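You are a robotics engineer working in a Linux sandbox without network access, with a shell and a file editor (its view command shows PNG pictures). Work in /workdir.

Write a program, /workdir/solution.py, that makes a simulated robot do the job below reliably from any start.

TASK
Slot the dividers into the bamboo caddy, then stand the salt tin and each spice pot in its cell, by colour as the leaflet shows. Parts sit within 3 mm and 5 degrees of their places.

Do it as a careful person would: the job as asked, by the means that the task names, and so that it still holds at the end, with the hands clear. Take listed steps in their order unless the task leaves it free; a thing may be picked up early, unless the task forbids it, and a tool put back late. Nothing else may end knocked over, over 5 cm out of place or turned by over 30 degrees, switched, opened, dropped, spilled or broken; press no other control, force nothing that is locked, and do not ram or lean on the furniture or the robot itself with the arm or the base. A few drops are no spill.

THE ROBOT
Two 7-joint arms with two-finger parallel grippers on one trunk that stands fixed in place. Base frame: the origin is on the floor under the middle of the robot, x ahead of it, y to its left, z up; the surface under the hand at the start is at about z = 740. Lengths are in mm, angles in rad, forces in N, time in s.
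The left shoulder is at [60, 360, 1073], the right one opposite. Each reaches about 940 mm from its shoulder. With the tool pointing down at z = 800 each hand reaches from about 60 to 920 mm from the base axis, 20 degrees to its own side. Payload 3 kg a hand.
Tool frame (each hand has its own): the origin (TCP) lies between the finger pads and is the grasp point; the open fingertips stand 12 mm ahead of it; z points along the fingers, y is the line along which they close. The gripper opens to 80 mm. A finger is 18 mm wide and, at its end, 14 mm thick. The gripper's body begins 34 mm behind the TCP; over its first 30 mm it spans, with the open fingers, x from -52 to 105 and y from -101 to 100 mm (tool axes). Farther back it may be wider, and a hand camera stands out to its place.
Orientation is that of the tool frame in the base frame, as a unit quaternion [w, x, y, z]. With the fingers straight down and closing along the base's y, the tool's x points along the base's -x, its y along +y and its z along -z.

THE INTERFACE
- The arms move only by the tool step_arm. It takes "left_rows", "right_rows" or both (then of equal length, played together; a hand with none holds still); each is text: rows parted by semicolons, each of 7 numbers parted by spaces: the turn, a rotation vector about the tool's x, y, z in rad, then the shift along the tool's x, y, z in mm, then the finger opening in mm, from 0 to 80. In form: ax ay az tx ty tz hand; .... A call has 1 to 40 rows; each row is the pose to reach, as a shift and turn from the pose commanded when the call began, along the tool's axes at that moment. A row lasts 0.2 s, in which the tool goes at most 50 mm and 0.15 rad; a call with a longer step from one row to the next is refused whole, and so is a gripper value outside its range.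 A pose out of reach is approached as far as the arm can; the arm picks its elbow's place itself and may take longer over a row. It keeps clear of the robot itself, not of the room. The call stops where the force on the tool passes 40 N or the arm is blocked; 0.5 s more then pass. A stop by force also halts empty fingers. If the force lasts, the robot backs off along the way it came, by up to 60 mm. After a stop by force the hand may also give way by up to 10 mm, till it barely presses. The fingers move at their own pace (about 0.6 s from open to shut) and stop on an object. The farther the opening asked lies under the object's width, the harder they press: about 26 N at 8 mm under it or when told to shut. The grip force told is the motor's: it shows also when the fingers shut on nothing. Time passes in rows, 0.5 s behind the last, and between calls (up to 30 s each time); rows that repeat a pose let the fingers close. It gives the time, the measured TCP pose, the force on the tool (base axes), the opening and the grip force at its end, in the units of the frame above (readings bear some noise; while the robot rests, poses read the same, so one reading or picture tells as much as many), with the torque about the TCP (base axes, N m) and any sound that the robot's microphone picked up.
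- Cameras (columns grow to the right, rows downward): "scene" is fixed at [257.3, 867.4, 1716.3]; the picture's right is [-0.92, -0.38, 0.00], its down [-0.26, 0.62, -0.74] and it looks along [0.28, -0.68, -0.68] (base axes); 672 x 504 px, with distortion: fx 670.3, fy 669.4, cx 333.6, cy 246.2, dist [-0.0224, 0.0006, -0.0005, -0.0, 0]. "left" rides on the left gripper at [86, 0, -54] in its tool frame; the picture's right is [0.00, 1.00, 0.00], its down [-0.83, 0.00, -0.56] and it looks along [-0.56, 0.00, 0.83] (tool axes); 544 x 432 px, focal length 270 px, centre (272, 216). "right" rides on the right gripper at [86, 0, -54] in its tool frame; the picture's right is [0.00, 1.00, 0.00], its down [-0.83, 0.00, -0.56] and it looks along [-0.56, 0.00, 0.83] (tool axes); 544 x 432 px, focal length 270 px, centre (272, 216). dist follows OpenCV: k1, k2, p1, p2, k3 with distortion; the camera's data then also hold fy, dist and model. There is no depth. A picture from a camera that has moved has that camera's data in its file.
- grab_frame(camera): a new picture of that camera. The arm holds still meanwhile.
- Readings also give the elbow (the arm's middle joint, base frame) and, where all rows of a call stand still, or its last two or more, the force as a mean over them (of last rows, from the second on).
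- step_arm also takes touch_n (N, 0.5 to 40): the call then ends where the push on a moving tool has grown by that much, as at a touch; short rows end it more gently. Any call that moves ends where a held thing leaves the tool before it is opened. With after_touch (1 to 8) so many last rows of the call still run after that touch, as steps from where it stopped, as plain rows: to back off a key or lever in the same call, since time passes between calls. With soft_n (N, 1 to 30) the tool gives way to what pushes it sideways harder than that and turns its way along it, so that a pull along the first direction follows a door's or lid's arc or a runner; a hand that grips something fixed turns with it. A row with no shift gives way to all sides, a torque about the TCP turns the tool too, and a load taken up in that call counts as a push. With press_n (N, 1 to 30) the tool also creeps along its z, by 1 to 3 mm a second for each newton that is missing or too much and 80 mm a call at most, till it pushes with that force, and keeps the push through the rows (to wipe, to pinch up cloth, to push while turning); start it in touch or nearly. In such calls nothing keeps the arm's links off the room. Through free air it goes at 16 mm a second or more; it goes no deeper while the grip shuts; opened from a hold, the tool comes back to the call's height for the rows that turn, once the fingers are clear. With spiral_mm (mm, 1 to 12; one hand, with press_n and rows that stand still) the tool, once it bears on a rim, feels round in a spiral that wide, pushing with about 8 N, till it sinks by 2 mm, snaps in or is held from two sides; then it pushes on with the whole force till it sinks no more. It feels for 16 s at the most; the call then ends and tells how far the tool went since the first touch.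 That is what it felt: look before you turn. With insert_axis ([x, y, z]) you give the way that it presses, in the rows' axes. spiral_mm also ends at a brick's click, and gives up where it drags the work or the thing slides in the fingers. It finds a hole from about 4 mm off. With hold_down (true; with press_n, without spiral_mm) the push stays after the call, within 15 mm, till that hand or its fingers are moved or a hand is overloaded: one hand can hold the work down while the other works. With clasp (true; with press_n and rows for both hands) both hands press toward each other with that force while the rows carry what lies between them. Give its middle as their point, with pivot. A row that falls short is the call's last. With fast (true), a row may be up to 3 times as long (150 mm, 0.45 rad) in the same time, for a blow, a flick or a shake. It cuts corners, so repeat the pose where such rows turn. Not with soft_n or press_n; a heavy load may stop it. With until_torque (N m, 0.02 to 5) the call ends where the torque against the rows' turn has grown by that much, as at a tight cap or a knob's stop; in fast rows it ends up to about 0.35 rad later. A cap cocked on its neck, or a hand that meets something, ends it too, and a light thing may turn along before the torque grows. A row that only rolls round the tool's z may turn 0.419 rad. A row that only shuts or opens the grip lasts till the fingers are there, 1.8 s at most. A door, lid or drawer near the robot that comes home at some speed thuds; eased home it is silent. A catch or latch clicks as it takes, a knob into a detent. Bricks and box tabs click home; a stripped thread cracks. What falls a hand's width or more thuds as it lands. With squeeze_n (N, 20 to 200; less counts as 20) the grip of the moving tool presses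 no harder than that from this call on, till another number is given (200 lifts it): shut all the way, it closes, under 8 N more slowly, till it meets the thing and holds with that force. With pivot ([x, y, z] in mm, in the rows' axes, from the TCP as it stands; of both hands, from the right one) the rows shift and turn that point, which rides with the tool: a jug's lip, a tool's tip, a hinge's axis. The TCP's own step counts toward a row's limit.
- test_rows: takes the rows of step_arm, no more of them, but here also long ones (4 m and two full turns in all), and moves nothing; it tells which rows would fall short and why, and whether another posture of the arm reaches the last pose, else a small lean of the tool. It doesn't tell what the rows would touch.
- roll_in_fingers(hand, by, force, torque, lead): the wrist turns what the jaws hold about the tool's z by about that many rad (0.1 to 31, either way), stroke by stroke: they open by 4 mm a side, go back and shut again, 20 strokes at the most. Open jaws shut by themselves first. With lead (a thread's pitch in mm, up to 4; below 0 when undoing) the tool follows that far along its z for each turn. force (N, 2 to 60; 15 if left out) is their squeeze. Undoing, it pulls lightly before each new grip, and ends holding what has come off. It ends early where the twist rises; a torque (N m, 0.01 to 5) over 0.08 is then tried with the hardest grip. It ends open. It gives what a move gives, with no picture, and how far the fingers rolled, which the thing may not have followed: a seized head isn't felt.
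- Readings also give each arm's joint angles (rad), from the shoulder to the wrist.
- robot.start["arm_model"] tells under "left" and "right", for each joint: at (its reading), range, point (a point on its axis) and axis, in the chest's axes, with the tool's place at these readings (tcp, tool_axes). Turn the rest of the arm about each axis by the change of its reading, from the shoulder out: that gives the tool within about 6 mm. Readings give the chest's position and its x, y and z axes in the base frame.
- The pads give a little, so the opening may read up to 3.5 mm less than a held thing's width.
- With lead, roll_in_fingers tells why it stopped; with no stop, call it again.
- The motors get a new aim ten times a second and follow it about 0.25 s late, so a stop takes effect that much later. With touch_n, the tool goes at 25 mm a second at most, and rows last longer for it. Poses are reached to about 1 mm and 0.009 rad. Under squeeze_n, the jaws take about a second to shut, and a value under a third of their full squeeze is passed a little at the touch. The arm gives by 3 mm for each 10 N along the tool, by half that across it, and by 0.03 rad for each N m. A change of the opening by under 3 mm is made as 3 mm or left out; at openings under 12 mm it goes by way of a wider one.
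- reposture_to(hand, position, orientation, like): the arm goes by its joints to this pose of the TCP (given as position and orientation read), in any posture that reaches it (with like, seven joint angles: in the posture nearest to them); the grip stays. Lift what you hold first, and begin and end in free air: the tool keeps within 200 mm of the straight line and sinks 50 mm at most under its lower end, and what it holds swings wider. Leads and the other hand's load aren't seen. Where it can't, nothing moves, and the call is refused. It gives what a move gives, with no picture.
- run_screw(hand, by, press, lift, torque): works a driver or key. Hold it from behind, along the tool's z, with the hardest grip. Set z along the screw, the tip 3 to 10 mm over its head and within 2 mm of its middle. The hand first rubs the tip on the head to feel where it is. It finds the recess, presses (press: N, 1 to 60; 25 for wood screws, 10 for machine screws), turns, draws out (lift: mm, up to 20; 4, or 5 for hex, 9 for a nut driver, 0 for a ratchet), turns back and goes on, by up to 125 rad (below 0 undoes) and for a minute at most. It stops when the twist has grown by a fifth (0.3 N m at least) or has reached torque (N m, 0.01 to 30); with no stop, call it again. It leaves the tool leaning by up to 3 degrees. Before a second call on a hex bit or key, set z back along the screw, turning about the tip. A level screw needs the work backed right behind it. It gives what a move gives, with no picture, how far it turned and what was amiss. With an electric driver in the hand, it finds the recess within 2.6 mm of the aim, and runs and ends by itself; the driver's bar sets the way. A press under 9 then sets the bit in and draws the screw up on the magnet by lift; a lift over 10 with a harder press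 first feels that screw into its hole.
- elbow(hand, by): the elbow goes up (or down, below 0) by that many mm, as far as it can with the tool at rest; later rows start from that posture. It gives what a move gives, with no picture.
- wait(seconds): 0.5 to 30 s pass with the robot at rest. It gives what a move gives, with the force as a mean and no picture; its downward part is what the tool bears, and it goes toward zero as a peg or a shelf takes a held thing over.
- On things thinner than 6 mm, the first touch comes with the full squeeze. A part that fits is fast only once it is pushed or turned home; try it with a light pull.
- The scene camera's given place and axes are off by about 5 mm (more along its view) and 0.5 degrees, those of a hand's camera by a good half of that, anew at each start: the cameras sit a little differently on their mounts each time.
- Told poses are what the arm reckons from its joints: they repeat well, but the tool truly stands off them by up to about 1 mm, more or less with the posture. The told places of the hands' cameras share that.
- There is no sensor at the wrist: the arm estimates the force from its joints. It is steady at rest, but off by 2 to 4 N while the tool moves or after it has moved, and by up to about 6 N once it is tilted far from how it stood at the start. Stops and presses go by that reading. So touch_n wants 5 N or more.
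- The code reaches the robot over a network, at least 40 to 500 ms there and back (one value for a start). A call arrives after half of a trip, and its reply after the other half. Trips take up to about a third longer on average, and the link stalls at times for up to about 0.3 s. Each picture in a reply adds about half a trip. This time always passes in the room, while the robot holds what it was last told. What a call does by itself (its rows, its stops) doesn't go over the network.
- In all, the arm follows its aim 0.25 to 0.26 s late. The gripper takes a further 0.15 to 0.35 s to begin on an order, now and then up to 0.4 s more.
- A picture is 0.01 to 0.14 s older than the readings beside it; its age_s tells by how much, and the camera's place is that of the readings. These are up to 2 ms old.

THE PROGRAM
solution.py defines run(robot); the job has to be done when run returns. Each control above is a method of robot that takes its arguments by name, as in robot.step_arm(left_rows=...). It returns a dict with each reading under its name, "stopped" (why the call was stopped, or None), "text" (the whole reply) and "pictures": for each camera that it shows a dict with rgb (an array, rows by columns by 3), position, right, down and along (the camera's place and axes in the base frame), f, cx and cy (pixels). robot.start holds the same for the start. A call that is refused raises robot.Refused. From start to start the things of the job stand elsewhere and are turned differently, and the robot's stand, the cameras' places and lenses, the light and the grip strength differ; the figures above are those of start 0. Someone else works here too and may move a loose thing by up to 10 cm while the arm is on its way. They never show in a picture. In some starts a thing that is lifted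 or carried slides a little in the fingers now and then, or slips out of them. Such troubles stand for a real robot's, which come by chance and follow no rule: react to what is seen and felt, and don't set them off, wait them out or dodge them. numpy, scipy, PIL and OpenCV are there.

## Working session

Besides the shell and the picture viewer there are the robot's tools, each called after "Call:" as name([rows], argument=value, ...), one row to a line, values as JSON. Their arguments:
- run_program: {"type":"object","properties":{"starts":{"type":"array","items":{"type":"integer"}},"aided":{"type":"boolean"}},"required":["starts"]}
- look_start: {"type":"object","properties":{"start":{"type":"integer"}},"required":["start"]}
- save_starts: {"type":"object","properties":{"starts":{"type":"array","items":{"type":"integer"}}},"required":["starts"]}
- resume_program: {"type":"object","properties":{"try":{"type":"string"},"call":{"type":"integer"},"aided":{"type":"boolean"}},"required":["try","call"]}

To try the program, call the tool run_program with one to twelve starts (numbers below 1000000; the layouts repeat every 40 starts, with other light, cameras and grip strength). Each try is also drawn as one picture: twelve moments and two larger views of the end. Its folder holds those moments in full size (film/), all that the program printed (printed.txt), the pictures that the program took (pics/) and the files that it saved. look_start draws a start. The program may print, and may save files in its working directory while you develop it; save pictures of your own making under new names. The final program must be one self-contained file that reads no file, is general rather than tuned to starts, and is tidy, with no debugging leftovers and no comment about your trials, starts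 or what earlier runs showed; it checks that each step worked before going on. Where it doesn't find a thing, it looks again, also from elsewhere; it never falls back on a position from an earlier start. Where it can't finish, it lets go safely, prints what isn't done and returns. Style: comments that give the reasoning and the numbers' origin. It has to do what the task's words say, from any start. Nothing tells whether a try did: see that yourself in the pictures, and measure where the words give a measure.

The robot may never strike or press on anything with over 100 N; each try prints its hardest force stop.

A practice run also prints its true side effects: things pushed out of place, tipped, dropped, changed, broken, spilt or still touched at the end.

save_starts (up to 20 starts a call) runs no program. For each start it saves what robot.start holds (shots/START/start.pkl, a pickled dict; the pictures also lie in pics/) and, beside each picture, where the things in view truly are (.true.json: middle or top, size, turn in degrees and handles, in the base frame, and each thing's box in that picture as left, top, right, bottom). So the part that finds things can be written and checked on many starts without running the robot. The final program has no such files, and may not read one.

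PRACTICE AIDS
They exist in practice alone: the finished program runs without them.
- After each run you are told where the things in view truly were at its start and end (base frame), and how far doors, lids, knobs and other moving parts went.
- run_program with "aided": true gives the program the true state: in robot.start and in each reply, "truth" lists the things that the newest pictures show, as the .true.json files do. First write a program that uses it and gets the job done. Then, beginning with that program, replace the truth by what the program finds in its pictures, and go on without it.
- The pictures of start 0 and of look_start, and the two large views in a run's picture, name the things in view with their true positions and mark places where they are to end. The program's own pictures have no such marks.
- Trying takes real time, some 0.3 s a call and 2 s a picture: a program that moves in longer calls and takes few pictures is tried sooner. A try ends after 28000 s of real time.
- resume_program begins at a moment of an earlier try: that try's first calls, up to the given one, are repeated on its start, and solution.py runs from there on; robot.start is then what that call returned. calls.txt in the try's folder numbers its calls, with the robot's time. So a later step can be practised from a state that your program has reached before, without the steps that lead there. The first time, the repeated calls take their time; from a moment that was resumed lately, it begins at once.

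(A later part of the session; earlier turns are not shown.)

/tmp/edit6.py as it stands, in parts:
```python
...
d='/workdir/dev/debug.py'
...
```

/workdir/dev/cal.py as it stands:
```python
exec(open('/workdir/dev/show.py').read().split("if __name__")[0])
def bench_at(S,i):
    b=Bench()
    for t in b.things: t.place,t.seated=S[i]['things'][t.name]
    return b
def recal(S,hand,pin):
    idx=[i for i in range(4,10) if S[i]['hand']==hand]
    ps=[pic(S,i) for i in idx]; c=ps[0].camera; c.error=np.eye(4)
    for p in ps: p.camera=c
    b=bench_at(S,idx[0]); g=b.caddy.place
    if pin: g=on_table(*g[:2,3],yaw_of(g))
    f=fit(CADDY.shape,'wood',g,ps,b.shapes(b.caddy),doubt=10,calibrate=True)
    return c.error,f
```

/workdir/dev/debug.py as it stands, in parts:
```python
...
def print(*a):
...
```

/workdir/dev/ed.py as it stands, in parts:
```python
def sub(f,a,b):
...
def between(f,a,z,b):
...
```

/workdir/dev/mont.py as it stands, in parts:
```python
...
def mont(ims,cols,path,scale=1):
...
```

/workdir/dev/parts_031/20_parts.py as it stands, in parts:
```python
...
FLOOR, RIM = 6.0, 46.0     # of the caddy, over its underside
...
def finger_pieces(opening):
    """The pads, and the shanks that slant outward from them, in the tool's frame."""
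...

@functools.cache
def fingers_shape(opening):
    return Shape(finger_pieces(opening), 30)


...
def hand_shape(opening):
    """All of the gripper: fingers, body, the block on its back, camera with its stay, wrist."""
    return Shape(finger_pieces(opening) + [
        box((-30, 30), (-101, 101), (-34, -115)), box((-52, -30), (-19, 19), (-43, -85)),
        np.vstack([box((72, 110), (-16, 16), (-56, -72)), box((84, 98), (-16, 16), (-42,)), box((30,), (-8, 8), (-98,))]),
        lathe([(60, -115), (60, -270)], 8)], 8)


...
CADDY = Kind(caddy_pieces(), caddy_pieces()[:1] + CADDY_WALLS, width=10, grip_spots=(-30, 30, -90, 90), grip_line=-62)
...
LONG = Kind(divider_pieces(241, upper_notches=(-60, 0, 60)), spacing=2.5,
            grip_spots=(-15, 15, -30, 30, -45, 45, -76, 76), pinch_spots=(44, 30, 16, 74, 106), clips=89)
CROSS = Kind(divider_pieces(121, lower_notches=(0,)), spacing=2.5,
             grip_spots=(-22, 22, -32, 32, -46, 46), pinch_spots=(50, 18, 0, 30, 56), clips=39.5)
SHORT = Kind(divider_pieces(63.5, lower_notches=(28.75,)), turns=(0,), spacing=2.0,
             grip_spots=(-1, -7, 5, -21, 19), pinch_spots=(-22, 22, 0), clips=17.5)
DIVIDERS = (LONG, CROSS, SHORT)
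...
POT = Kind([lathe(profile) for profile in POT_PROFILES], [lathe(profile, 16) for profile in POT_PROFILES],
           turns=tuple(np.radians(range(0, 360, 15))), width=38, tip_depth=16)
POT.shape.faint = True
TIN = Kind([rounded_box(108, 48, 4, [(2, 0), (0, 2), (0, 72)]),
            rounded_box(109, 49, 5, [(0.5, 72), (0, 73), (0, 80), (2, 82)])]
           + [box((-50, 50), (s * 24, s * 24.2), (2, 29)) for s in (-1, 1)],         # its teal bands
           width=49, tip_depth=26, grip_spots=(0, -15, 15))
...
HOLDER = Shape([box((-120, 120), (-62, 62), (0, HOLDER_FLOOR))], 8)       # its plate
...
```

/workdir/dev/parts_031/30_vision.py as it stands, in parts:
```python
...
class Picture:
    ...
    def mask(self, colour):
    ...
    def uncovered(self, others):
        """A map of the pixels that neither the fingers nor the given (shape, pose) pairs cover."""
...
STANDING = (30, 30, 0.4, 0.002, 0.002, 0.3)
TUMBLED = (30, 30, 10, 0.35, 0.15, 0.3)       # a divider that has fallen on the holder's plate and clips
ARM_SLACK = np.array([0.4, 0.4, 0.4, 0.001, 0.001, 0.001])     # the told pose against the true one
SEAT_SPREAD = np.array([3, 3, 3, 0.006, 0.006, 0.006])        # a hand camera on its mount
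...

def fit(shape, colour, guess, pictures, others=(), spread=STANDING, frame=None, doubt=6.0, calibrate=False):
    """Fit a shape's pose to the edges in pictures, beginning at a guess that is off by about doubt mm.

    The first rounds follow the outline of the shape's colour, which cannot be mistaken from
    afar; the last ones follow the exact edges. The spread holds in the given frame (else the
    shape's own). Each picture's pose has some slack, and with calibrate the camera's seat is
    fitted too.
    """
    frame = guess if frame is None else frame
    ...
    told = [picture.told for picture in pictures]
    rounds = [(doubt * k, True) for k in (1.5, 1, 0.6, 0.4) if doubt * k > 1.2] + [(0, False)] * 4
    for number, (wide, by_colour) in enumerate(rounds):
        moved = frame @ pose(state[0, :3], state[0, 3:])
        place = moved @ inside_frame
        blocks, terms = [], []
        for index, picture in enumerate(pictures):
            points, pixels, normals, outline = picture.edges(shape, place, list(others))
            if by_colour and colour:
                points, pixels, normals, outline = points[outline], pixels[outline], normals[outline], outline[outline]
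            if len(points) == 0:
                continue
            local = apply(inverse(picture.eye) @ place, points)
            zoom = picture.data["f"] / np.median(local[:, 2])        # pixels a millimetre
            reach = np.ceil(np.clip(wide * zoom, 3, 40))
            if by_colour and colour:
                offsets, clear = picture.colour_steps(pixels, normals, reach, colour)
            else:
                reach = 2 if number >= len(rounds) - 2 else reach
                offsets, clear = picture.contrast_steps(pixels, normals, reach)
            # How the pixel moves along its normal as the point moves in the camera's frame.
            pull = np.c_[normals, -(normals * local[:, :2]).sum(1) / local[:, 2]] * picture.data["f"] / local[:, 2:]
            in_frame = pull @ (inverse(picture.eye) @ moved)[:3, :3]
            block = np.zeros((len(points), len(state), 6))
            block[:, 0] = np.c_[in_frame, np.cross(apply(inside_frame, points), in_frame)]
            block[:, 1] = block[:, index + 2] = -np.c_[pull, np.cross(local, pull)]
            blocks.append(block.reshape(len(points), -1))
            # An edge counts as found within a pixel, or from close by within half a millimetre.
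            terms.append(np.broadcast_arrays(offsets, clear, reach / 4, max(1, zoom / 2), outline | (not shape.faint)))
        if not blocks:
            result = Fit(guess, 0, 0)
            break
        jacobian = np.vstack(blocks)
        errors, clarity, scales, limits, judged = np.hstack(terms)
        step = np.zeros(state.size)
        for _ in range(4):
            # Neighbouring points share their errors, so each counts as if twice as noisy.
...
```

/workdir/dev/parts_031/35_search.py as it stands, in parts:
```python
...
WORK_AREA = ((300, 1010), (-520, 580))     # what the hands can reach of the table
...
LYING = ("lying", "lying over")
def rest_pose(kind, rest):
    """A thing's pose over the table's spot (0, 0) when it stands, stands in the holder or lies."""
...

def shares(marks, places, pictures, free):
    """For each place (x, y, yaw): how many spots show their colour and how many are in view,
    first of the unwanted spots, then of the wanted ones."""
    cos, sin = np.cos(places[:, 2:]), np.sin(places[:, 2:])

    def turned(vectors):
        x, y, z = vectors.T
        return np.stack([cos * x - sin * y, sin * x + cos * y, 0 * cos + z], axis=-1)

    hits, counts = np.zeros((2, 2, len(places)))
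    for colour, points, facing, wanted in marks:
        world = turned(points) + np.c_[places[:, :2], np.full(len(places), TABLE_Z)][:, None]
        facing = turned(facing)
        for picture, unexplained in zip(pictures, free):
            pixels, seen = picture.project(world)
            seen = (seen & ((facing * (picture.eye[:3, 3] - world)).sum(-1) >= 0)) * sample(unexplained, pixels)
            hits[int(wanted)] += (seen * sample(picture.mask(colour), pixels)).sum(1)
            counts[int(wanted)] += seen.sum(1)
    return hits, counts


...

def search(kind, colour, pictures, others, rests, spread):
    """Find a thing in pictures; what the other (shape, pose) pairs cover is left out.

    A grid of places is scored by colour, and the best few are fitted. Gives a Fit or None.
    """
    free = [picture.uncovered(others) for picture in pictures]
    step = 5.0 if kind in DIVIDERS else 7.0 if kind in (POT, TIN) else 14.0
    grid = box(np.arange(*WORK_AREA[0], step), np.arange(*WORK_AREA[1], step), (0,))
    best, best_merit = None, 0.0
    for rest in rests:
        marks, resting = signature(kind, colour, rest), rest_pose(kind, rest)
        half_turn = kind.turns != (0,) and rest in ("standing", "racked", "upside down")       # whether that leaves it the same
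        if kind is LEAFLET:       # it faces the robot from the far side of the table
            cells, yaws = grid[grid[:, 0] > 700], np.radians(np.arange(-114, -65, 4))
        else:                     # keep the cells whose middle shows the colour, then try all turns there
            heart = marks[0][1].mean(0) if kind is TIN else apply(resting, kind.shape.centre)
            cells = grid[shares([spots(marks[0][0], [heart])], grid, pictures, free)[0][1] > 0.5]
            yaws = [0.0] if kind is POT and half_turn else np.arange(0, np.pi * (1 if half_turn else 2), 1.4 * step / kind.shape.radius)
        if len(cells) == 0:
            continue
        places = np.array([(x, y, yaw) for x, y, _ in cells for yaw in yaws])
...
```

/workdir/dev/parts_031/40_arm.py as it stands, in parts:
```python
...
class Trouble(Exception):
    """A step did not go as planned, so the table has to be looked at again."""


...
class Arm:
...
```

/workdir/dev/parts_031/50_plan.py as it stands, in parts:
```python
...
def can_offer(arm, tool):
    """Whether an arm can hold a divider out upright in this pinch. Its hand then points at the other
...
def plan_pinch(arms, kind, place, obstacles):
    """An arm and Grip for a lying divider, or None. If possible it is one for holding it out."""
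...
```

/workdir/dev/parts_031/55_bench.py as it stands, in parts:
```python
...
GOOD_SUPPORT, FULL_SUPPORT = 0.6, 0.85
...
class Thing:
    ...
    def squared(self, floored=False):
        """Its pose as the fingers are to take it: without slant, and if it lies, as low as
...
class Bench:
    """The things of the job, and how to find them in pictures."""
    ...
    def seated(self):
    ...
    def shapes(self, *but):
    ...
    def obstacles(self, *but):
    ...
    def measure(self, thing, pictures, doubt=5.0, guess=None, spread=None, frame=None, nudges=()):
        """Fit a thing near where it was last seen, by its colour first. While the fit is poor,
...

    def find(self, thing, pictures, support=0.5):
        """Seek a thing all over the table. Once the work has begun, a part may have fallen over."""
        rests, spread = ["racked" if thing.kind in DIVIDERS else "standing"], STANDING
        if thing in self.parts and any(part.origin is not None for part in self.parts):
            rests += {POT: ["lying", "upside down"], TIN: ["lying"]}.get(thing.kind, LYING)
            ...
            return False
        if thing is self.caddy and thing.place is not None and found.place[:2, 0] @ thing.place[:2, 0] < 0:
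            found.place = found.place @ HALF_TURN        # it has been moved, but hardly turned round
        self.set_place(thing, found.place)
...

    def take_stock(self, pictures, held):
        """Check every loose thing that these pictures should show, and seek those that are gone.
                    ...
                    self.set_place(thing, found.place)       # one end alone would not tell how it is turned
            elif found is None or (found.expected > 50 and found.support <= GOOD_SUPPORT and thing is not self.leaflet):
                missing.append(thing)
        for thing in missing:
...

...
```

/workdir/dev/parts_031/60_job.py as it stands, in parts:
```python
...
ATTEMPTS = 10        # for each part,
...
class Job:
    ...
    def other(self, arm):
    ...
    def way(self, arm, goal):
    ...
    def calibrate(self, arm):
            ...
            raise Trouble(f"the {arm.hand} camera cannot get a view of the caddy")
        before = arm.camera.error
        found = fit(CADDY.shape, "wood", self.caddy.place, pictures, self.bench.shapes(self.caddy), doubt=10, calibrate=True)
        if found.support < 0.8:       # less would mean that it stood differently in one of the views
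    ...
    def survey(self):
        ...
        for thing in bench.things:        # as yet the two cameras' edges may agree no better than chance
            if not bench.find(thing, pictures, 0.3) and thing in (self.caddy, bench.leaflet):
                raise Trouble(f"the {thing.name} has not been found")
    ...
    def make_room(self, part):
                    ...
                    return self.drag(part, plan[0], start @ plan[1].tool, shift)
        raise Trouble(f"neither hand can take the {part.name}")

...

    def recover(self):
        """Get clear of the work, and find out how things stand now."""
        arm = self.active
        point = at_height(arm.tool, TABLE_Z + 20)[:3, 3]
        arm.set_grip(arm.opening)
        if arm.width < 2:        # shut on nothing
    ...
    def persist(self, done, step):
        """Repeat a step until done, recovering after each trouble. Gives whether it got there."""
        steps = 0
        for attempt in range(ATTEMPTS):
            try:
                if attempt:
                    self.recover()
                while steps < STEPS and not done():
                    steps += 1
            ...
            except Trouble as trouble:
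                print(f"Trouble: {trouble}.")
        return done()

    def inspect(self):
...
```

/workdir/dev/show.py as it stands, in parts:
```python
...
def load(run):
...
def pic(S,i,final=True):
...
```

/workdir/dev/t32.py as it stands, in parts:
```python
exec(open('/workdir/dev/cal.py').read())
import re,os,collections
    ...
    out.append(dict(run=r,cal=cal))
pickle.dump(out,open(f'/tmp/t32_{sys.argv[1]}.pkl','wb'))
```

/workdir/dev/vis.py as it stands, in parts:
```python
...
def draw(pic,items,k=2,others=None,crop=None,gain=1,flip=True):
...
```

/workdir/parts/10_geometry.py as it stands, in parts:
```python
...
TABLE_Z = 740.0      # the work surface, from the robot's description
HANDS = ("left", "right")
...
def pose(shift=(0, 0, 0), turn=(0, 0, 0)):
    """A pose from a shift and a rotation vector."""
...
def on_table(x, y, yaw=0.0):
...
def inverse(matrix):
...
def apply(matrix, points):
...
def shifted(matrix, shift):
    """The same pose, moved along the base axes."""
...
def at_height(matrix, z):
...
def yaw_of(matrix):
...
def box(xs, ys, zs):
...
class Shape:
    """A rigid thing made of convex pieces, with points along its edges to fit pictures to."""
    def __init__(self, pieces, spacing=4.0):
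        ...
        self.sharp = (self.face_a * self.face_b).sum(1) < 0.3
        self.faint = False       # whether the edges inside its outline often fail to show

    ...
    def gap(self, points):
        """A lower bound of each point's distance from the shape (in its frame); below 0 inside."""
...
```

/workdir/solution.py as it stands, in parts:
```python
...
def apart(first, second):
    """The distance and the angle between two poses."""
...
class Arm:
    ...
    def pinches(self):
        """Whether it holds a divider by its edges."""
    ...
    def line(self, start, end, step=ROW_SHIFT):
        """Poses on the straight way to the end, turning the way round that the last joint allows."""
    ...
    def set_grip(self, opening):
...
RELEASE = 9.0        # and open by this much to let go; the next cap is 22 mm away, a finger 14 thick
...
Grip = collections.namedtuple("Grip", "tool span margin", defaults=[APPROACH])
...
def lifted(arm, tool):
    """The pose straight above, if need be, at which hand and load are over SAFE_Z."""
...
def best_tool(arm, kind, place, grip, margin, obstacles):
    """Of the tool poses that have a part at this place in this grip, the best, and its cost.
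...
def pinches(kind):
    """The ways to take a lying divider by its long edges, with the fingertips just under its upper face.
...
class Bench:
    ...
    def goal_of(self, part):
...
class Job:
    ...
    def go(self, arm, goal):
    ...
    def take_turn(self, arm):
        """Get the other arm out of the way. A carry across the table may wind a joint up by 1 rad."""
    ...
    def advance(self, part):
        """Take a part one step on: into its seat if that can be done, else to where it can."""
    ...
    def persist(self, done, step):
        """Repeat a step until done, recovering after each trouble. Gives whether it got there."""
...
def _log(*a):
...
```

```bash
cd /workdir; cat > dev/t33.py <<'E'
src=open('/workdir/dev/cal.py').read(); exec(src)
cv2.setNumThreads(1)
R=pickle.load(open(f'/tmp/t32_{sys.argv[1]}.pkl','rb')); cals={r['run']:r['cal'] for r in R if 'cal' in r}
V=open('/workdir/parts/30_vision.py').read(); V=V[V.index('def fit('):]
V=V.replace("            if by_colour and colour:\n                points,","            pixels = pixels - INSET * normals * outline[:, None]\n            if by_colour and colour:\n                points,").replace("max(1, zoom / 2)","max(LIM, zoom / 2)").replace("reach = 2 if number","reach = RCH if number")
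exec(V)
variants=[(0,1,2),(0.5,1,2),(0.5,1.3,2),(0.5,1.5,2),(0.7,1.5,2)]
rng=np.random.default_rng(1); out=[]; last=None
for r in R:
    if 'pot' not in r.get('name',''): continue
    if r['run']!=last: S=load(r['run']); last=r['run']
    i=r['i']; b=bench_at(S,i); t=[t for t in b.things if t.name==r['name']][0]
    p=pic(S,i); p.camera.error=cals[last][S[i]['hand'],1]
    c=apply(t.place,t.kind.shape.centre); tr=min(S[i]['truth'],key=lambda u:np.linalg.norm(c-u['centre']))['centre']
    g=at_height(t.place,tr[2]-43); a=rng.uniform(0,6.3); d=rng.uniform(18,60)
    row=dict(name=r['name'],k=r['k'],v=[])
    for INSET,LIM,RCH in variants:
        f=b.measure(t,[p],guess=g); n=b.measure(t,[p],guess=shifted(g,(d*np.cos(a),d*np.sin(a),0)))
        en=np.linalg.norm((apply(n.place,t.kind.shape.centre)-tr)[:2])
        row['v'].append((f.support,np.linalg.norm((apply(f.place,t.kind.shape.centre)-tr)[:2]),n.support if en>5 and n.count>=20 else 0))
    out.append(row)
pickle.dump(out,open(f'/tmp/t33_{sys.argv[1]}.pkl','wb'))
E
time (python dev/t33.py 0 & python dev/t33.py 1; wait); python - <<'E'
import pickle,numpy as np
np.set_printoptions(precision=2,suppress=True)
R=[r for k in (0,1) for r in pickle.load(open(f'/tmp/t33_{k}.pkl','rb'))]
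for k in (0,1):
    A=np.array([r['v'] for r in R if r['k']==k])
    for j in range(A.shape[1]): print(k,j,'pos',np.percentile(A[:,j,0],(0,2,10,50)),'rms %.2f'%np.sqrt((A[:,j,1]**2).mean()),'neg',np.percentile(A[:,j,2],(50,90,98,100)))
E
```

```text
0 0 pos [0.48 0.5  0.68 0.86] rms 0.90 neg [0.   0.23 0.31 0.33]
0 1 pos [0.7  0.74 0.8  0.89] rms 0.89 neg [0.   0.24 0.3  0.34]
0 2 pos [0.75 0.81 0.87 0.95] rms 0.89 neg [0.   0.27 0.34 0.36]
0 3 pos [0.78 0.84 0.92 0.98] rms 0.89 neg [0.   0.3  0.38 0.4 ]
0 4 pos [0.79 0.88 0.93 0.98] rms 0.94 neg [0.   0.29 0.38 0.4 ]
1 0 pos [0.6  0.8  0.85 0.92] rms 0.90 neg [0.   0.27 0.34 0.37]
1 1 pos [0.8  0.83 0.87 0.94] rms 0.79 neg [0.   0.27 0.35 0.39]
1 2 pos [0.8  0.83 0.87 0.94] rms 0.79 neg [0.   0.27 0.36 0.41]
1 3 pos [0.82 0.85 0.9  0.96] rms 0.79 neg [0.   0.29 0.37 0.45]
1 4 pos [0.7  0.87 0.91 0.96] rms 0.83 neg [0.   0.29 0.35 0.45]
real	1m35.414s
user	3m3.552s
sys	0m0.522s
```

```bash
cd /workdir; grep -n "faint" parts/*; cat > /tmp/e.py <<'E'
exec(open('dev/ed.py').read())
sub('10_geometry.py',"        self.faint = False       # whether the edges inside its outline often fail to show",
"        self.glossy = False      # then its rim mirrors the table, and the edges inside its outline often fail to show")
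sub('20_parts.py',"POT.shape.faint = True","POT.shape.glossy = True")
sub('30_vision.py',"""            if by_colour and colour:
                points, pixels,""","""            # With the camera's blur, a glossy outline shows up to a pixel too far in.
            pixels = pixels - 0.5 * shape.glossy * outline[:, None] * normals
            if by_colour and colour:
                points, pixels,""")
sub('30_vision.py',"""            terms.append(np.broadcast_arrays(offsets, clear, reach / 4, max(1, zoom / 2), outline | (not shape.faint)))""",
"""            limit = max(1 + 0.5 * shape.glossy, zoom / 2)
            terms.append(np.broadcast_arrays(offsets, clear, reach / 4, limit, outline | (not shape.glossy)))""")
sub('20_parts.py',"""@functools.cache
def fingers_shape(opening):
    return Shape(finger_pieces(opening), 30)
""","""PALM = box((-30, 30), (-101, 101), (-34, -115))


@functools.cache
def fingers_shape(opening):
    \"\"\"What a hand camera sees of its own gripper.\"\"\"
    return Shape(finger_pieces(opening) + [PALM], 30)
""")
sub('20_parts.py',"        box((-30, 30), (-101, 101), (-34, -115)), box((-52, -30)","        PALM, box((-52, -30)")
sub('60_job.py',"""        before = arm.camera.error
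        found = fit(CADDY.shape, "wood", self.caddy.place, pictures,""","""        # The views cannot tell the camera's height from the caddy's, but the caddy is known to stand on the table.
        before, guess = arm.camera.error, on_table(*self.caddy.place[:2, 3], yaw_of(self.caddy.place))
        found = fit(CADDY.shape, "wood", guess, pictures,""")
E
python /tmp/e.py; python - <<'E'
import glob,re,collections
rows=[]
for f in sorted(glob.glob('/workdir/runs/*/log.txt')):
    L=open(f).read().splitlines()
    if any('DROP' in l for l in L): continue
    phase=None; t0=None
    for n,l in enumerate(L):
        if l.startswith('GRASP'): name=' '.join(l.split()[1:-1])
        if l[:1].isupper() and not l.startswith('PRINT'): phase=l.split()[0]
        if l.startswith('  #') and 'left the tool' in l:
            m=re.search(r't([\d.]+) . n(\d+) .*?\] (?:\{.*?\} )?\[(.*?)\] w',l); row=re.search(r'row (\d+)',l)
            rows.append((f.split('/')[-2],name[:10],phase,row.group(1)+'/'+m.group(2),[round(float(x)) for x in m.group(3).split(',')]))
print(len(rows),collections.Counter(r[2] for r in rows))
for r in rows:
    if r[2]!='GRASP': print(*r)
E
```

```text
parts/10_geometry.py:133:        self.faint = False       # whether the edges inside its outline often fail to show
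parts/20_parts.py:101:POT.shape.faint = True
parts/30_vision.py:229:            terms.append(np.broadcast_arrays(offsets, clear, reach / 4, max(1, zoom / 2), outline | (not shape.faint)))Traceback (most recent call last):
  File "<stdin>", line 12, in <module>
NameError: name 'name' is not defined
```

```bash
cd /workdir; cat > dev/t34.py <<'E'
import glob,re,collections
rows=[]; n_runs=0
for f in sorted(glob.glob('/workdir/runs/*/log.txt')):
    L=open(f).read().splitlines()
    if any('DROP' in l for l in L): continue
    phase=name=''; n_runs+=1
    for n,l in enumerate(L):
        if l.startswith(('GRASP','PICK')): name=' '.join(l.split()[1:-1])
        if l[:1].isupper() and not l.startswith('PRINT'): phase=l.split()[0]
        if l.startswith('  #') and 'left the tool' in l:
            m=re.search(r't([\d.]+) . n(\d+) .*?\[([^\[]*?)\] w',l); row=re.search(r'row (\d+)',l)
            rows.append((f.split('/')[-2],name[:10],phase,row.group(1)+'/'+m.group(2),[round(float(x)) for x in m.group(3).split(',')]))
print(n_runs,len(rows),collections.Counter(r[2] for r in rows))
for r in rows: print(*r)
E
python dev/t34.py | sed -e 's/start//' -e 's/,//g' | paste - - | cut -c1-130
```

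```text
58 18 Counter({'GRASP': 16 'PUT': 2})	009_0 short divi PUT 4/12 [783 228 892]
009_0 black pot PUT 5/15 [597 -202 941]	012_8 left cross GRASP 4/9 [618 410 830]
013_15 red pot GRASP 5/10 [578 -291 888]	015_15 red pot GRASP 5/10 [578 -291 888]
017_15 yellow pot GRASP 6/10 [839 -185 892]	020_13 salt tin GRASP 6/10 [607 55 886]
020_13 orange pot GRASP 6/10 [618 -71 898]	020_7 black pot GRASP 10/10 [539 -114 945]
020_7 red pot GRASP 5/10 [604 -308 887]	022_14 left cross GRASP 4/10 [472 1 823]
022_14 right cros GRASP 6/9 [656 365 852]	022_14 short divi GRASP 7/9 [816 410 872]
025_15 left cross GRASP 9/9 [735 303 892]	025_19 right cros GRASP 7/9 [584 270 868]
025_8 left cross GRASP 5/9 [617 411 840]	032_65 right cros GRASP 9/9 [541 314 893]
032_67 green pot GRASP 5/10 [727 -346 879]	
```

```bash
cd /workdir; sed -n 30,46p runs/031_start67/calls.txt | tr '\n' ';'; echo; grep -n "PICK long" -A22 runs/032_start67/log.txt | grep "#" | sed -e 's/  */ /g' | cut -c1-130; grep -c "has slipped" runs/*/printed.txt | grep -v ":0" | tr '\n' ' '; echo; grep -h "left the tool" runs/*/printed.txt | sed -e 's/.*row \([0-9]*\).*/\1/' | sort -n | uniq -c | tr '\n' ';'
```

```text
30 61.2 s step_arm;31 62.2 s step_arm;32 63.2 s step_arm;33 66.4 s step_arm;34 66.5 s grab_frame;35 70.0 s step_arm;36 70.0 s grab_frame;37 77.2 s step_arm;38 79.8 s step_arm;39 79.8 s grab_frame;40 81.9 s step_arm;41 82.0 s grab_frame;42 83.9 s step_arm;43 86.3 s step_arm;44 86.4 s grab_frame;45 88.4 s step_arm;46 88.5 s grab_frame;
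61- #23 t50.5 l n20 last[0 0 -2.38 140 -246 95 30] [607.3, 306.3, 874.0] w 29.8 F [-1.3, -0.2, 0.2] q[-0.0 0.3 0.1 2.2 -0.1 0.6 0.
62- #24 PIC 10 left 
64- #25 t51.7 l n2 last[-0 0 0 -1.68 -0.044 -0.001 30] [609.0, 306.9, 874.2] w 29.8 F [-1.5, -0.1, 0.3] q[-0.0 0.3 0.1 2.2 -0.1 0.
65- #26 t56.3 l n20 last[0 0 -0 -0.06 0 96.1 30] {'touch_n': 7.0} [609.2, 307.2, 777.9] w 29.8 F [0.4, 1.7, 1.2] q[-0.0 0.5 0.1 2.
66- #27 PIC 11 left 
68- #28 t57.9 l n2 last[0 0 -0 0 0 0 0] [609.2, 307.3, 778.0] w 5.9 F [0.5, 1.6, 1.1] q[-0.0 0.5 0.1 2.2 -0.1 0.4 0.3] 
69- #29 t60.2 l n9 last[0 0 -0 0.071 0 -114 0] [608.7, 306.7, 892.0] w 5.9 F [-0.9, 0.8, 1.7] q[-0.0 0.3 0.1 2.2 -0.1 0.7 0.3] 
71- #30 t64.1 l n16 last[-0.001 -0 1.93 -58.1 -273 -0.061 0] [709.3, 46.5, 892.3] w 5.9 F [-0.6, 1.6, 0.5] q[0.1 0.8 0.5 1.4 -0.4 
72- #31 PIC 12 left held long divider: true-believed (tool axes) [2.28 0.09 0.66] tilt 0
76- #32 test_rows every row is in reach
77- #33 t68.1 r n14 last[-0.008 -0.785 -0.019 -147 458 158 80] [496.5, 27.3, 901.0] w 80.0 F [-0.8, -1.1, 1.4] q[-1.1 -0.8 2.1 2.4
78- #34 t69.1 l n2 last[0 -0.026 0.001 -0.412 0.394 -0 0] [710.3, 45.7, 891.7] w 5.9 F [-0.8, -0.4, 0.6] q[0.1 0.8 0.5 1.4 -0.4 1.
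79- #35 t72.1 l n12 last[-0 0 -0 1.48 -0.009 58.2 0] {'touch_n': 7.0} [710.0, 46.1, 834.3] w 5.9 F [-0.6, 0.4, 2.7] q[0.1 0.9 0.5 
81- #36 PIC 13 left held long divider: true-believed (tool axes) [ 2.12 -0.06 -0.38] tilt 1

      4 4;      9 5;      5 6;      2 7;      2 9;      2 10;      1 14;      1 20;
```

```bash
cd /workdir; grep -H "  search .* L0\." runs/0[23]*/log.txt | sed -e 's/  */ /g' -e 's#runs/##' -e 's#/log.txt:##' -e 's/start//' | awk '{for(i=1;i<=NF;i++){if($i ~ /^n[0-9]+$/)n=substr($i,2)+0; if($i ~ /^S[01]/)s=substr($i,2)+0}; if(n<110 && s>0.3) print}' | sed -e 's/search //' -e 's/ [0-9.]*s L/ L/' -e 's/pics//' | cut -c1-100 | awk '!seen[$1$2$3]++' | head -40
```

```text
020_0 pot blue [0, 1, 2, 3] L0.83 S0.45 n38 lean 0 at [ 418.31 -213.72 740.02] -1
020_13 pot blue [0, 1, 2, 3] L0.78 S0.74 n104 lean 0 at [ 472.65 -164.31 739.92] 3
020_4 pot blue [0, 1, 2, 3] L0.83 S0.77 n78 lean 0 at [ 424.78 -154.19 739.93] -3
020_7 pot blue [0, 1, 2, 3] L0.78 S0.87 n74 lean 0 at [ 435.09 -221.37 739.93] 5
020_9 pot blue [0, 1, 2, 3] L0.82 S0.87 n72 lean 0 at [ 380.52 -188.17 739.87] -4
025_15 pot red [0, 1, 2, 3] L0.91 S0.51 n90 lean 0 at [ 574.39 -291.73 739.72] 0
025_17 pot yellow [0, 1, 2, 3] L0.81 S0.45 n91 lean 0 at [826.34 -52.92 739.81] -11
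025_18 pot blue [0, 1, 2, 3] L0.81 S0.88 n76 lean 0 at [ 446.6 -184.63 739.9 ] 3
025_19 pot blue [0, 1, 2, 3] L0.88 S0.68 n92 lean 0 at [ 464.05 -138.93 739.92] -5
026_19 pot blue [0, 1, 2, 3] L0.88 S0.66 n88 lean 0 at [ 464.17 -138.91 739.9 ] 5
028_19 pot blue [0, 1, 2, 3] L0.88 S0.65 n90 lean 0 at [ 464.34 -138.82 739.87] -6
028_22 short walnut [32, 33] L0.66 S0.89 n109 lean 19 at [762.53 292.18 740.82] 4
028_9 pot blue [0, 1, 2, 3] L0.81 S0.87 n72 lean 0 at [ 380.39 -187.92 739.89] 8
028_9 short walnut [38, 39, 40, 41, 42, 43] L0.20 S0.42 n69 lean 10 at [367.7 548.78 747.77] -75
029_19 pot blue [0, 1, 2, 3] L0.87 S0.70 n96 lean 0 at [ 464.08 -139. 739.9 ] -5
029_9 pot blue [0, 1, 2, 3] L0.83 S0.87 n72 lean 0 at [ 380.58 -188.02 739.88] -1
030_3 cross walnut [20, 21] L0.54 S0.51 n56 lean 80 at [741.22 331.58 751.64] 159
030_9 pot blue [0, 1, 2, 3] L0.81 S0.87 n73 lean 0 at [ 380.25 -188.15 739.9 ] -4
032_65 pot blue [0, 1, 2, 3] L0.75 S0.62 n82 lean 0 at [ 435.35 -109.16 739.92] 8
032_65 pot black [34, 35] L0.65 S0.55 n34 lean 90 at [ 685.13 -347.88 765. ] -161
032_65 pot yellow [34, 35] L0.66 S0.59 n50 lean 90 at [ 874.38 -327.09 765. ] -150
032_67 pot blue [0, 1, 2, 3] L0.80 S0.92 n88 lean 0 at [ 465.71 -220.36 739.91] 1
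```

```bash
cd /workdir; cat > dev/raw.py <<'E'
# raw.py: rebuild the program's view of a run that kept only pics/
exec(open('/workdir/dev/show.py').read().split("if __name__")[0])
import json
from PIL import Image
def rawpic(run,name,cams,width=80):
    d=json.load(open(f'/workdir/runs/{run}/pics/{name}.json')); d['rgb']=np.array(Image.open(f'/workdir/runs/{run}/pics/{name}.png').convert('RGB'))
    return Picture(d,cams[name.split('_')[1]],width)
E
cat > /tmp/v.py <<'E'
exec(open('/workdir/dev/raw.py').read())
S=load('032_start67'); cams={h:[pic(S,i).camera for i in range(10) if S[i]['hand']==h][-1] for h in HANDS}
print(open('/workdir/runs/031_start67/pics/034_left.json').read()[:400])
ps=[rawpic('031_start67',n,cams) for n in ('034_left','036_left') if glob.glob(f'/workdir/runs/031_start67/pics/{n}.png')]
print(sorted(x.split('/')[-1][:-4] for x in glob.glob('/workdir/runs/031_start67/pics/*.png'))[12:30])
E
python /tmp/v.py
```

```text
{"position": [524.3, 292.2, 833.4], "right": [-0.1587, 0.9874, -0.0025], "down": [0.8154, 0.1325, 0.5635], "along": [0.5567, 0.0874, -0.8261], "f": 270.5, "cx": 272.0, "cy": 216.0, "age_s": 0.033}
['027_left', '030_left', '034_left', '043_left', '045_left', '049_right', '051_right', '055_left', '057_left', '062_left', '065_left', '069_right', '071_right', '075_left', '077_left', '082_left', '084_left', '088_right']
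```

```bash
cd /workdir; cat > /tmp/v.py <<'E'
exec(open('/workdir/dev/raw.py').read())
S=load('032_start67'); cams={h:[pic(S,i).camera for i in range(10) if S[i]['hand']==h][-1] for h in HANDS}
ps=[rawpic('031_start67',n,cams) for n in ('043_left','045_left')]
ims=[draw(p,[],1) for p in ps]+[np.uint8(np.dstack([p.mask('walnut'),p.mask('bamboo'),p.mask('black')])[::-1,::-1]*255) for p in ps]
mont(ims,2,'/workdir/pics/m.png')
E
python /tmp/v.py
```

```text
(no output)
```

View /workdir/pics/m.png

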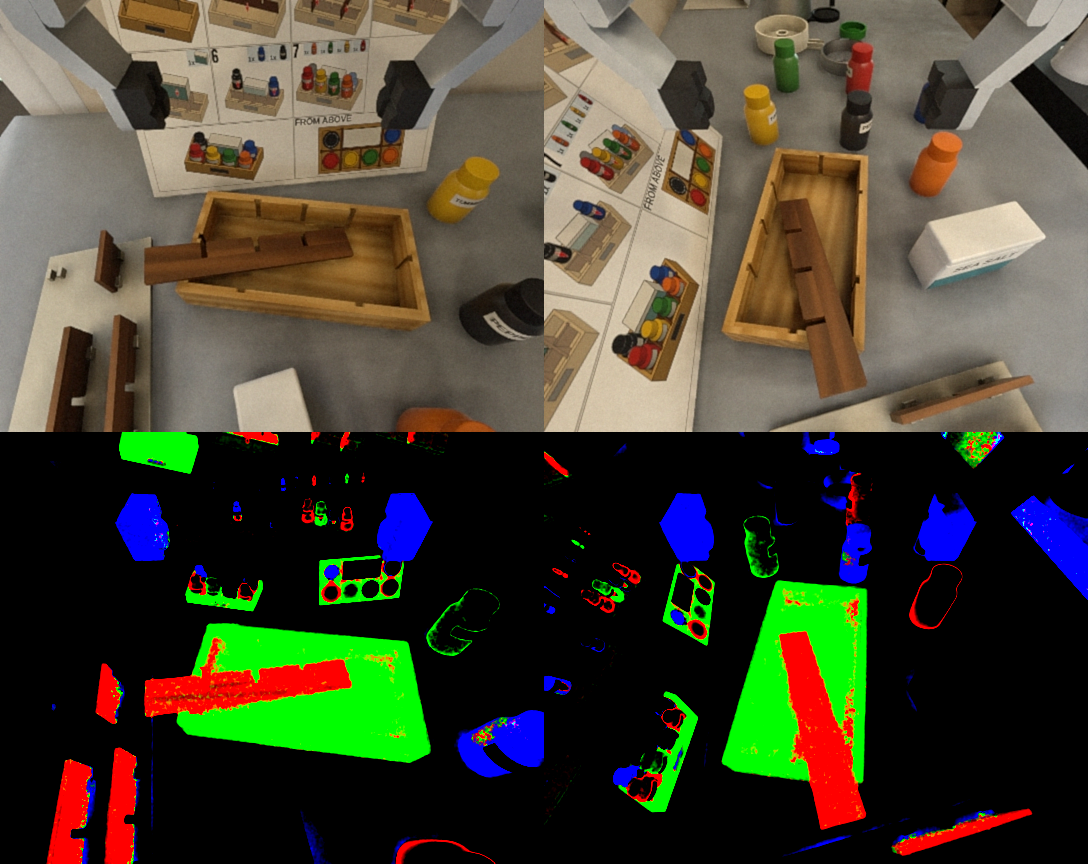

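```bash
cd /workdir; cat > /tmp/e.py <<'E'
exec(open('dev/ed.py').read())
sub('35_search.py','''@functools.cache
def signature(kind, colour, rest):
    """The spots by which a thing is known when it rests in the given way."""
    shape, resting = kind.shape, rest_pose(kind, rest)
''','''def signature(kind, colour, resting):
    """The spots by which a thing is known when it rests in the given pose."""
    shape = kind.shape
''')
sub('35_search.py','''def shares(marks,''','''def perches(kind):
    """The same for a part that has fallen onto the caddy: on its floor, on its rim, or slanting from one to the other."""
    slant = np.array((0, 1, 0) if kind in DIVIDERS else (1, 0, 0)) * np.arctan((RIM - FLOOR) / (0.8 * kind.shape.size.max()))
    for rest, (z, sign) in itertools.product(("standing", *LYING[:1 + (kind in DIVIDERS)]), ((FLOOR, 0), (RIM, 0), (FLOOR, 1), (FLOOR, -1))):
        turned = pose(turn=sign * slant) @ rest_pose(kind, rest)
        yield shifted(turned, (0, 0, z - apply(turned, kind.shape.corners)[:, 2].min()))


def shares(marks,''')
sub('35_search.py','''def search(kind, colour, pictures, others, rests, spread):
    """Find a thing in pictures; what the other (shape, pose) pairs cover is left out.

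    A grid of places is scored by colour, and the best few are fitted. Gives a Fit or None.
    """
    free = [picture.uncovered(others) for picture in pictures]
    step = 5.0 if kind in DIVIDERS else 7.0 if kind in (POT, TIN) else 14.0
    grid = box(np.arange(*WORK_AREA[0], step), np.arange(*WORK_AREA[1], step), (0,))
    best, best_merit = None, 0.0
    for rest in rests:
        marks, resting = signature(kind, colour, rest), rest_pose(kind, rest)
        half_turn = kind.turns != (0,) and rest in ("standing", "racked", "upside down")       # whether that leaves it the same
''','''def search(kind, colour, pictures, others, rests, spread, caddy=None):
    """Find a thing in pictures, on the table or on the caddy at the given pose.
    What the other (shape, pose) pairs cover is left out.

    A grid of places is scored by colour, and the best few are fitted. Gives a Fit or None.
    """
    free = [picture.uncovered(others) for picture in pictures]
    step = 5.0 if kind in DIVIDERS else 7.0 if kind in (POT, TIN) else 14.0
    grid = box(np.arange(*WORK_AREA[0], step), np.arange(*WORK_AREA[1], step), (0,))
    if caddy is not None:
        grid = grid[CADDY.shape.gap(apply(inverse(caddy), grid + (0, 0, TABLE_Z))) < kind.shape.radius / 2]
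        others = others + [(CADDY.shape, caddy)]
    best, best_merit = None, 0.0
    for resting in rests:
        marks = signature(kind, colour, resting)
        half_turn = kind.turns != (0,) and abs(resting[2, 2]) > 0.999       # whether that leaves it the same
''')
sub('30_vision.py','''ARM_SLACK =''','''PERCHED = (30, 30, 15, 0.35, 0.35, 0.3)       # any part that has fallen on the caddy
ARM_SLACK =''')
between('55_bench.py','    def find(self','        if thing is self.caddy and thing.place is not None and found','''    def find(self, thing, pictures, support=0.5, count=60):
        """Seek a thing all over the table. Once the work has begun, a part may have fallen over,
        and one that has been carried may have come down on the caddy. A pot's outline has about
        85 points; with a part of them, at a picture's edge, it could be taken to lie any way."""
        def convinces(found):
            return found and found.likeness > 0.2 and found.support > support and found.count > count

        kind, rests, spread = thing.kind, ["racked" if thing.kind in DIVIDERS else "standing"], STANDING
        if thing in self.parts and any(part.origin is not None for part in self.parts):
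            rests += {POT: ["lying", "upside down"], TIN: ["lying"]}.get(kind, LYING)
            spread = TUMBLED if kind in DIVIDERS else STANDING
        colour, riders = ("bamboo", self.seated()) if thing is self.caddy else (thing.colour, [])
        found = search(kind, colour, pictures, self.shapes(thing, *riders), [rest_pose(kind, rest) for rest in rests], spread)
        if thing.origin is not None and not (convinces(found) and found.support > 0.75):
            perched = search(kind, colour, pictures, self.shapes(thing, self.caddy), perches(kind), PERCHED, self.caddy.place)
            found = max(filter(convinces, (found, perched)), key=lambda found: found.support, default=None)
        if not convinces(found):
            return False
''')
sub('55_bench.py','''            elif found is None or (found.expected > 50 and found.support <= GOOD_SUPPORT and thing is not self.leaflet):
                missing.append(thing)''','''            elif found is None or (found.expected > 100 and found.support <= GOOD_SUPPORT and thing is not self.leaflet):
                missing.append(thing)       # a glimpse in one picture is too little to give up a known place''')
sub('60_job.py','bench.find(thing, pictures, 0.3)','bench.find(thing, pictures, 0.3, 0)')
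sub('40_arm.py','''    """A step did not go as planned, so the table has to be looked at again."""
''','''    """A step did not go as planned, so the table has to be looked at again: round the given
    thing, or else under the hand."""

    def __init__(self, message, thing=None):
        super().__init__(message)
        self.thing = thing
''')
s=open('parts/60_job.py').read(); s=s.replace('raise Trouble(f"neither hand can take the {part.name}")','raise Trouble(f"neither hand can take the {part.name}", part)'); open('parts/60_job.py','w').write(s)
sub('60_job.py','''    def recover(self):
        """Get clear of the work, and find out how things stand now."""
        arm = self.active
        point = at_height(arm.tool, TABLE_Z + 20)[:3, 3]
''','''    def recover(self, thing):
        """Get clear of the work, and find out how things stand now."""
        arm = self.active
        point = at_height(arm.tool if thing is None else thing.place, TABLE_Z + 20)[:3, 3]
''')
sub('60_job.py','''        steps = 0
        for attempt in range(ATTEMPTS):
            try:
                if attempt:
                    self.recover()
''','''        steps, cause = 0, None
        for attempt in range(ATTEMPTS):
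            try:
                if attempt:
                    self.recover(cause)
''')
sub('60_job.py','''                print(f"Trouble: {trouble}.")
''','''                print(f"Trouble: {trouble}.")
                cause = trouble.thing
''')
E
python /tmp/e.py; cat > dev/t35.py <<'E'
exec(open('/workdir/dev/raw.py').read())
import time
S=load('032_start67'); cams={h:[pic(S,i).camera for i in range(10) if S[i]['hand']==h][-1] for h in HANDS}
ps=[rawpic('031_start67',n,cams) for n in ('043_left','045_left')]
b=Bench()
for t in b.things: t.place,t.seated=S[10]['things'][t.name]
b.holder=list(zip((HOLDER, LONG.clips, CROSS.clips, CROSS.clips, SHORT.clips), S[10]['holder']))
d=b.dividers[0]; d.origin,d.place=d.place,None
t0=time.time(); print([m.name for m in b.take_stock(ps,[])],time.time()-t0)
print(apply(d.place,LONG.shape.centre),np.degrees(yaw_of(d.place)),np.degrees(np.arcsin(d.place[2,0])),np.degrees(d.slant()),b.measure(d,ps).support)
st=pickle.load(open('/workdir/shots/1/start.pkl','rb'))
class R: start=st
arms=[Arm(R,h) for h in HANDS]
p=plan_pinch(arms,LONG,d.squared(),b.obstacles(d)); print(p and (p[0].hand,p[1].tool[:3,3],can_offer(p[0],p[1].tool)))
mont([draw(p,b.shapes(),1) for p in ps],2,'/workdir/pics/m.png')
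E
python dev/t35.py
```

```text
[] 33.42604875564575
[708.66  82.17 775.15] 98.95046381180579 11.646591284255154 -2.929529732712464 0.8149100257069408
('left', array([-30.,  13.,  20.]), np.False_)
```

```bash
cd /workdir; ./build.sh resume 032_start67 10; cat >> solution.py <<'E'
def _work(self):
    self.persist(lambda: self.bench.dividers[0].seated, lambda: self.advance(self.bench.dividers[0]))
Job.work = _work
E
cat > dev/x4.py <<'E'

# practice only: drop some parts once, over the caddy, near the end of the carry
import random as _random
_put, _dropped = Job.put, set()
def _put2(self, arm):
    part = arm.load
    seed = int(abs(self.arms[0].robot.start["left_position"][0]) * 10)
    chosen = (("left cross", "pot"), ("tin", "pot"), ("pot",), ("long", "right cross"), ("short", "pot"))[seed % 5]
    if part.name in _dropped or arm.pinches() or not any(c in part.name for c in chosen): return _put(self, arm)
    _dropped.add(part.name)
    rnd = _random.Random(part.name + str(seed))
    self.take_turn(arm)
    tool, _ = best_tool(arm, part.kind, self.bench.goal_of(part), Grip(inverse(arm.held), arm.span), RELEASE, self.bench.obstacles())
    if tool is None: return _put(self, arm)
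    tool = lifted(arm, tool); way = arm.line(arm.aim, tool, 10); d = rnd.uniform(10, 100)
    self.go(arm, next(p for p in way if apart(p, tool)[0] < d))
    arm.load = None
    arm.set_grip(arm.span + 10); arm.set_grip(arm.span + 10); arm.set_grip(0)
    t = arm.robot.grab_frame(camera=arm.hand).get("truth") or []
    c = [u for u in t if "caddy" in u["name"]]
    _log("DROPPED", part.name, [(u["name"][:7], apply(inverse(self.caddy.place), u["centre"]).round().tolist(), u["tilt"]) for u in t if part.name.split()[-1] in u["name"] and np.abs(apply(inverse(self.caddy.place), u["centre"])).max() < 220])
    raise Trouble("DROP " + part.name)
Job.put = _put2
ATTEMPTS = 5
E
```

```text
resume at call 24 - 1
2089 lines
```

Call:
resume_program(try="031_start67", call=36, aided=true)

```text
start 67: the program ran to its end; ended at 248 s after 82 calls; force stops 0; side effects: none; picture: runs/033_start67/film.png
truly, at the start (base frame, mm): bamboo caddy middle [707.0, 31.0, 763.0], turned 78.0 degrees; long divider middle [622.0, 309.0, 768.0], turned 9.0 degrees; cross divider middle [580.0, 257.0, 768.0], turned 9.0 degrees; cross divider middle [587.0, 212.0, 768.0], turned 9.0 degrees; short divider middle [715.0, 256.0, 768.0], turned 9.0 degrees; paprika pot middle [587.0, -315.0, 783.0], turned 75.0 degrees; turmeric pot middle [773.0, -190.0, 783.0], turned -88.0 degrees; oregano pot middle [728.0, -345.0, 783.0], turned -39.0 degrees; cumin pot middle [524.0, -57.0, 783.0], turned 4.0 degrees; pepper pot middle [619.0, -163.0, 783.0], turned -118.0 degrees; juniper pot middle [470.0, -221.0, 783.0], turned -35.0 degrees; sea salt tin middle [528.0, 72.0, 781.0], turned -170.0 degrees; pulp strainer middle [595.0, -430.0, 755.0], turned -90.0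 degrees; divider holder middle [629.0, 264.0, 749.0], turned -81.0 degrees; spouted juice bowl middle [716.0, -521.0, 762.0], turned -102.0 degrees; drip dish middle [555.0, -575.0, 749.0], turned -90.0 degrees
truly, at the end (base frame, mm): bamboo caddy middle [706.0, 31.0, 763.0], turned 78.0 degrees; long divider middle [706.0, 31.0, 766.0], turned -102.0 degrees; cross divider middle [580.0, 256.0, 768.0], turned 9.0 degrees; cross divider middle [587.0, 212.0, 768.0], turned 9.0 degrees; short divider middle [715.0, 256.0, 768.0], turned 9.0 degrees; paprika pot middle [587.0, -315.0, 783.0], turned 75.0 degrees; turmeric pot middle [773.0, -190.0, 783.0], turned -88.0 degrees; oregano pot middle [728.0, -345.0, 783.0], turned -39.0 degrees; cumin pot middle [524.0, -57.0, 783.0], turned 4.0 degrees; pepper pot middle [619.0, -163.0, 783.0], turned -118.0 degrees; juniper pot middle [470.0, -221.0, 783.0], turned -35.0 degrees; sea salt tin middle [528.0, 72.0, 781.0], turned -170.0 degrees; pulp strainer middle [595.0, -430.0, 755.0], turned -90.0 degrees; drip dish middle [555.0, -575.0, 749.0], turned -90.0 degrees
Trouble: the long divider is not where it was.
Not done. Not in the caddy: left cross divider, right cross divider, short divider, salt tin, black pot, blue pot, red pot, yellow pot, green pot, orange pot
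[82 calls, 23 pictures, robot 247.9 s, real 334 s]
```

```bash
cd /workdir; ./build.sh; cat dev/x4.py >> solution.py
```

```text
2089 lines
```

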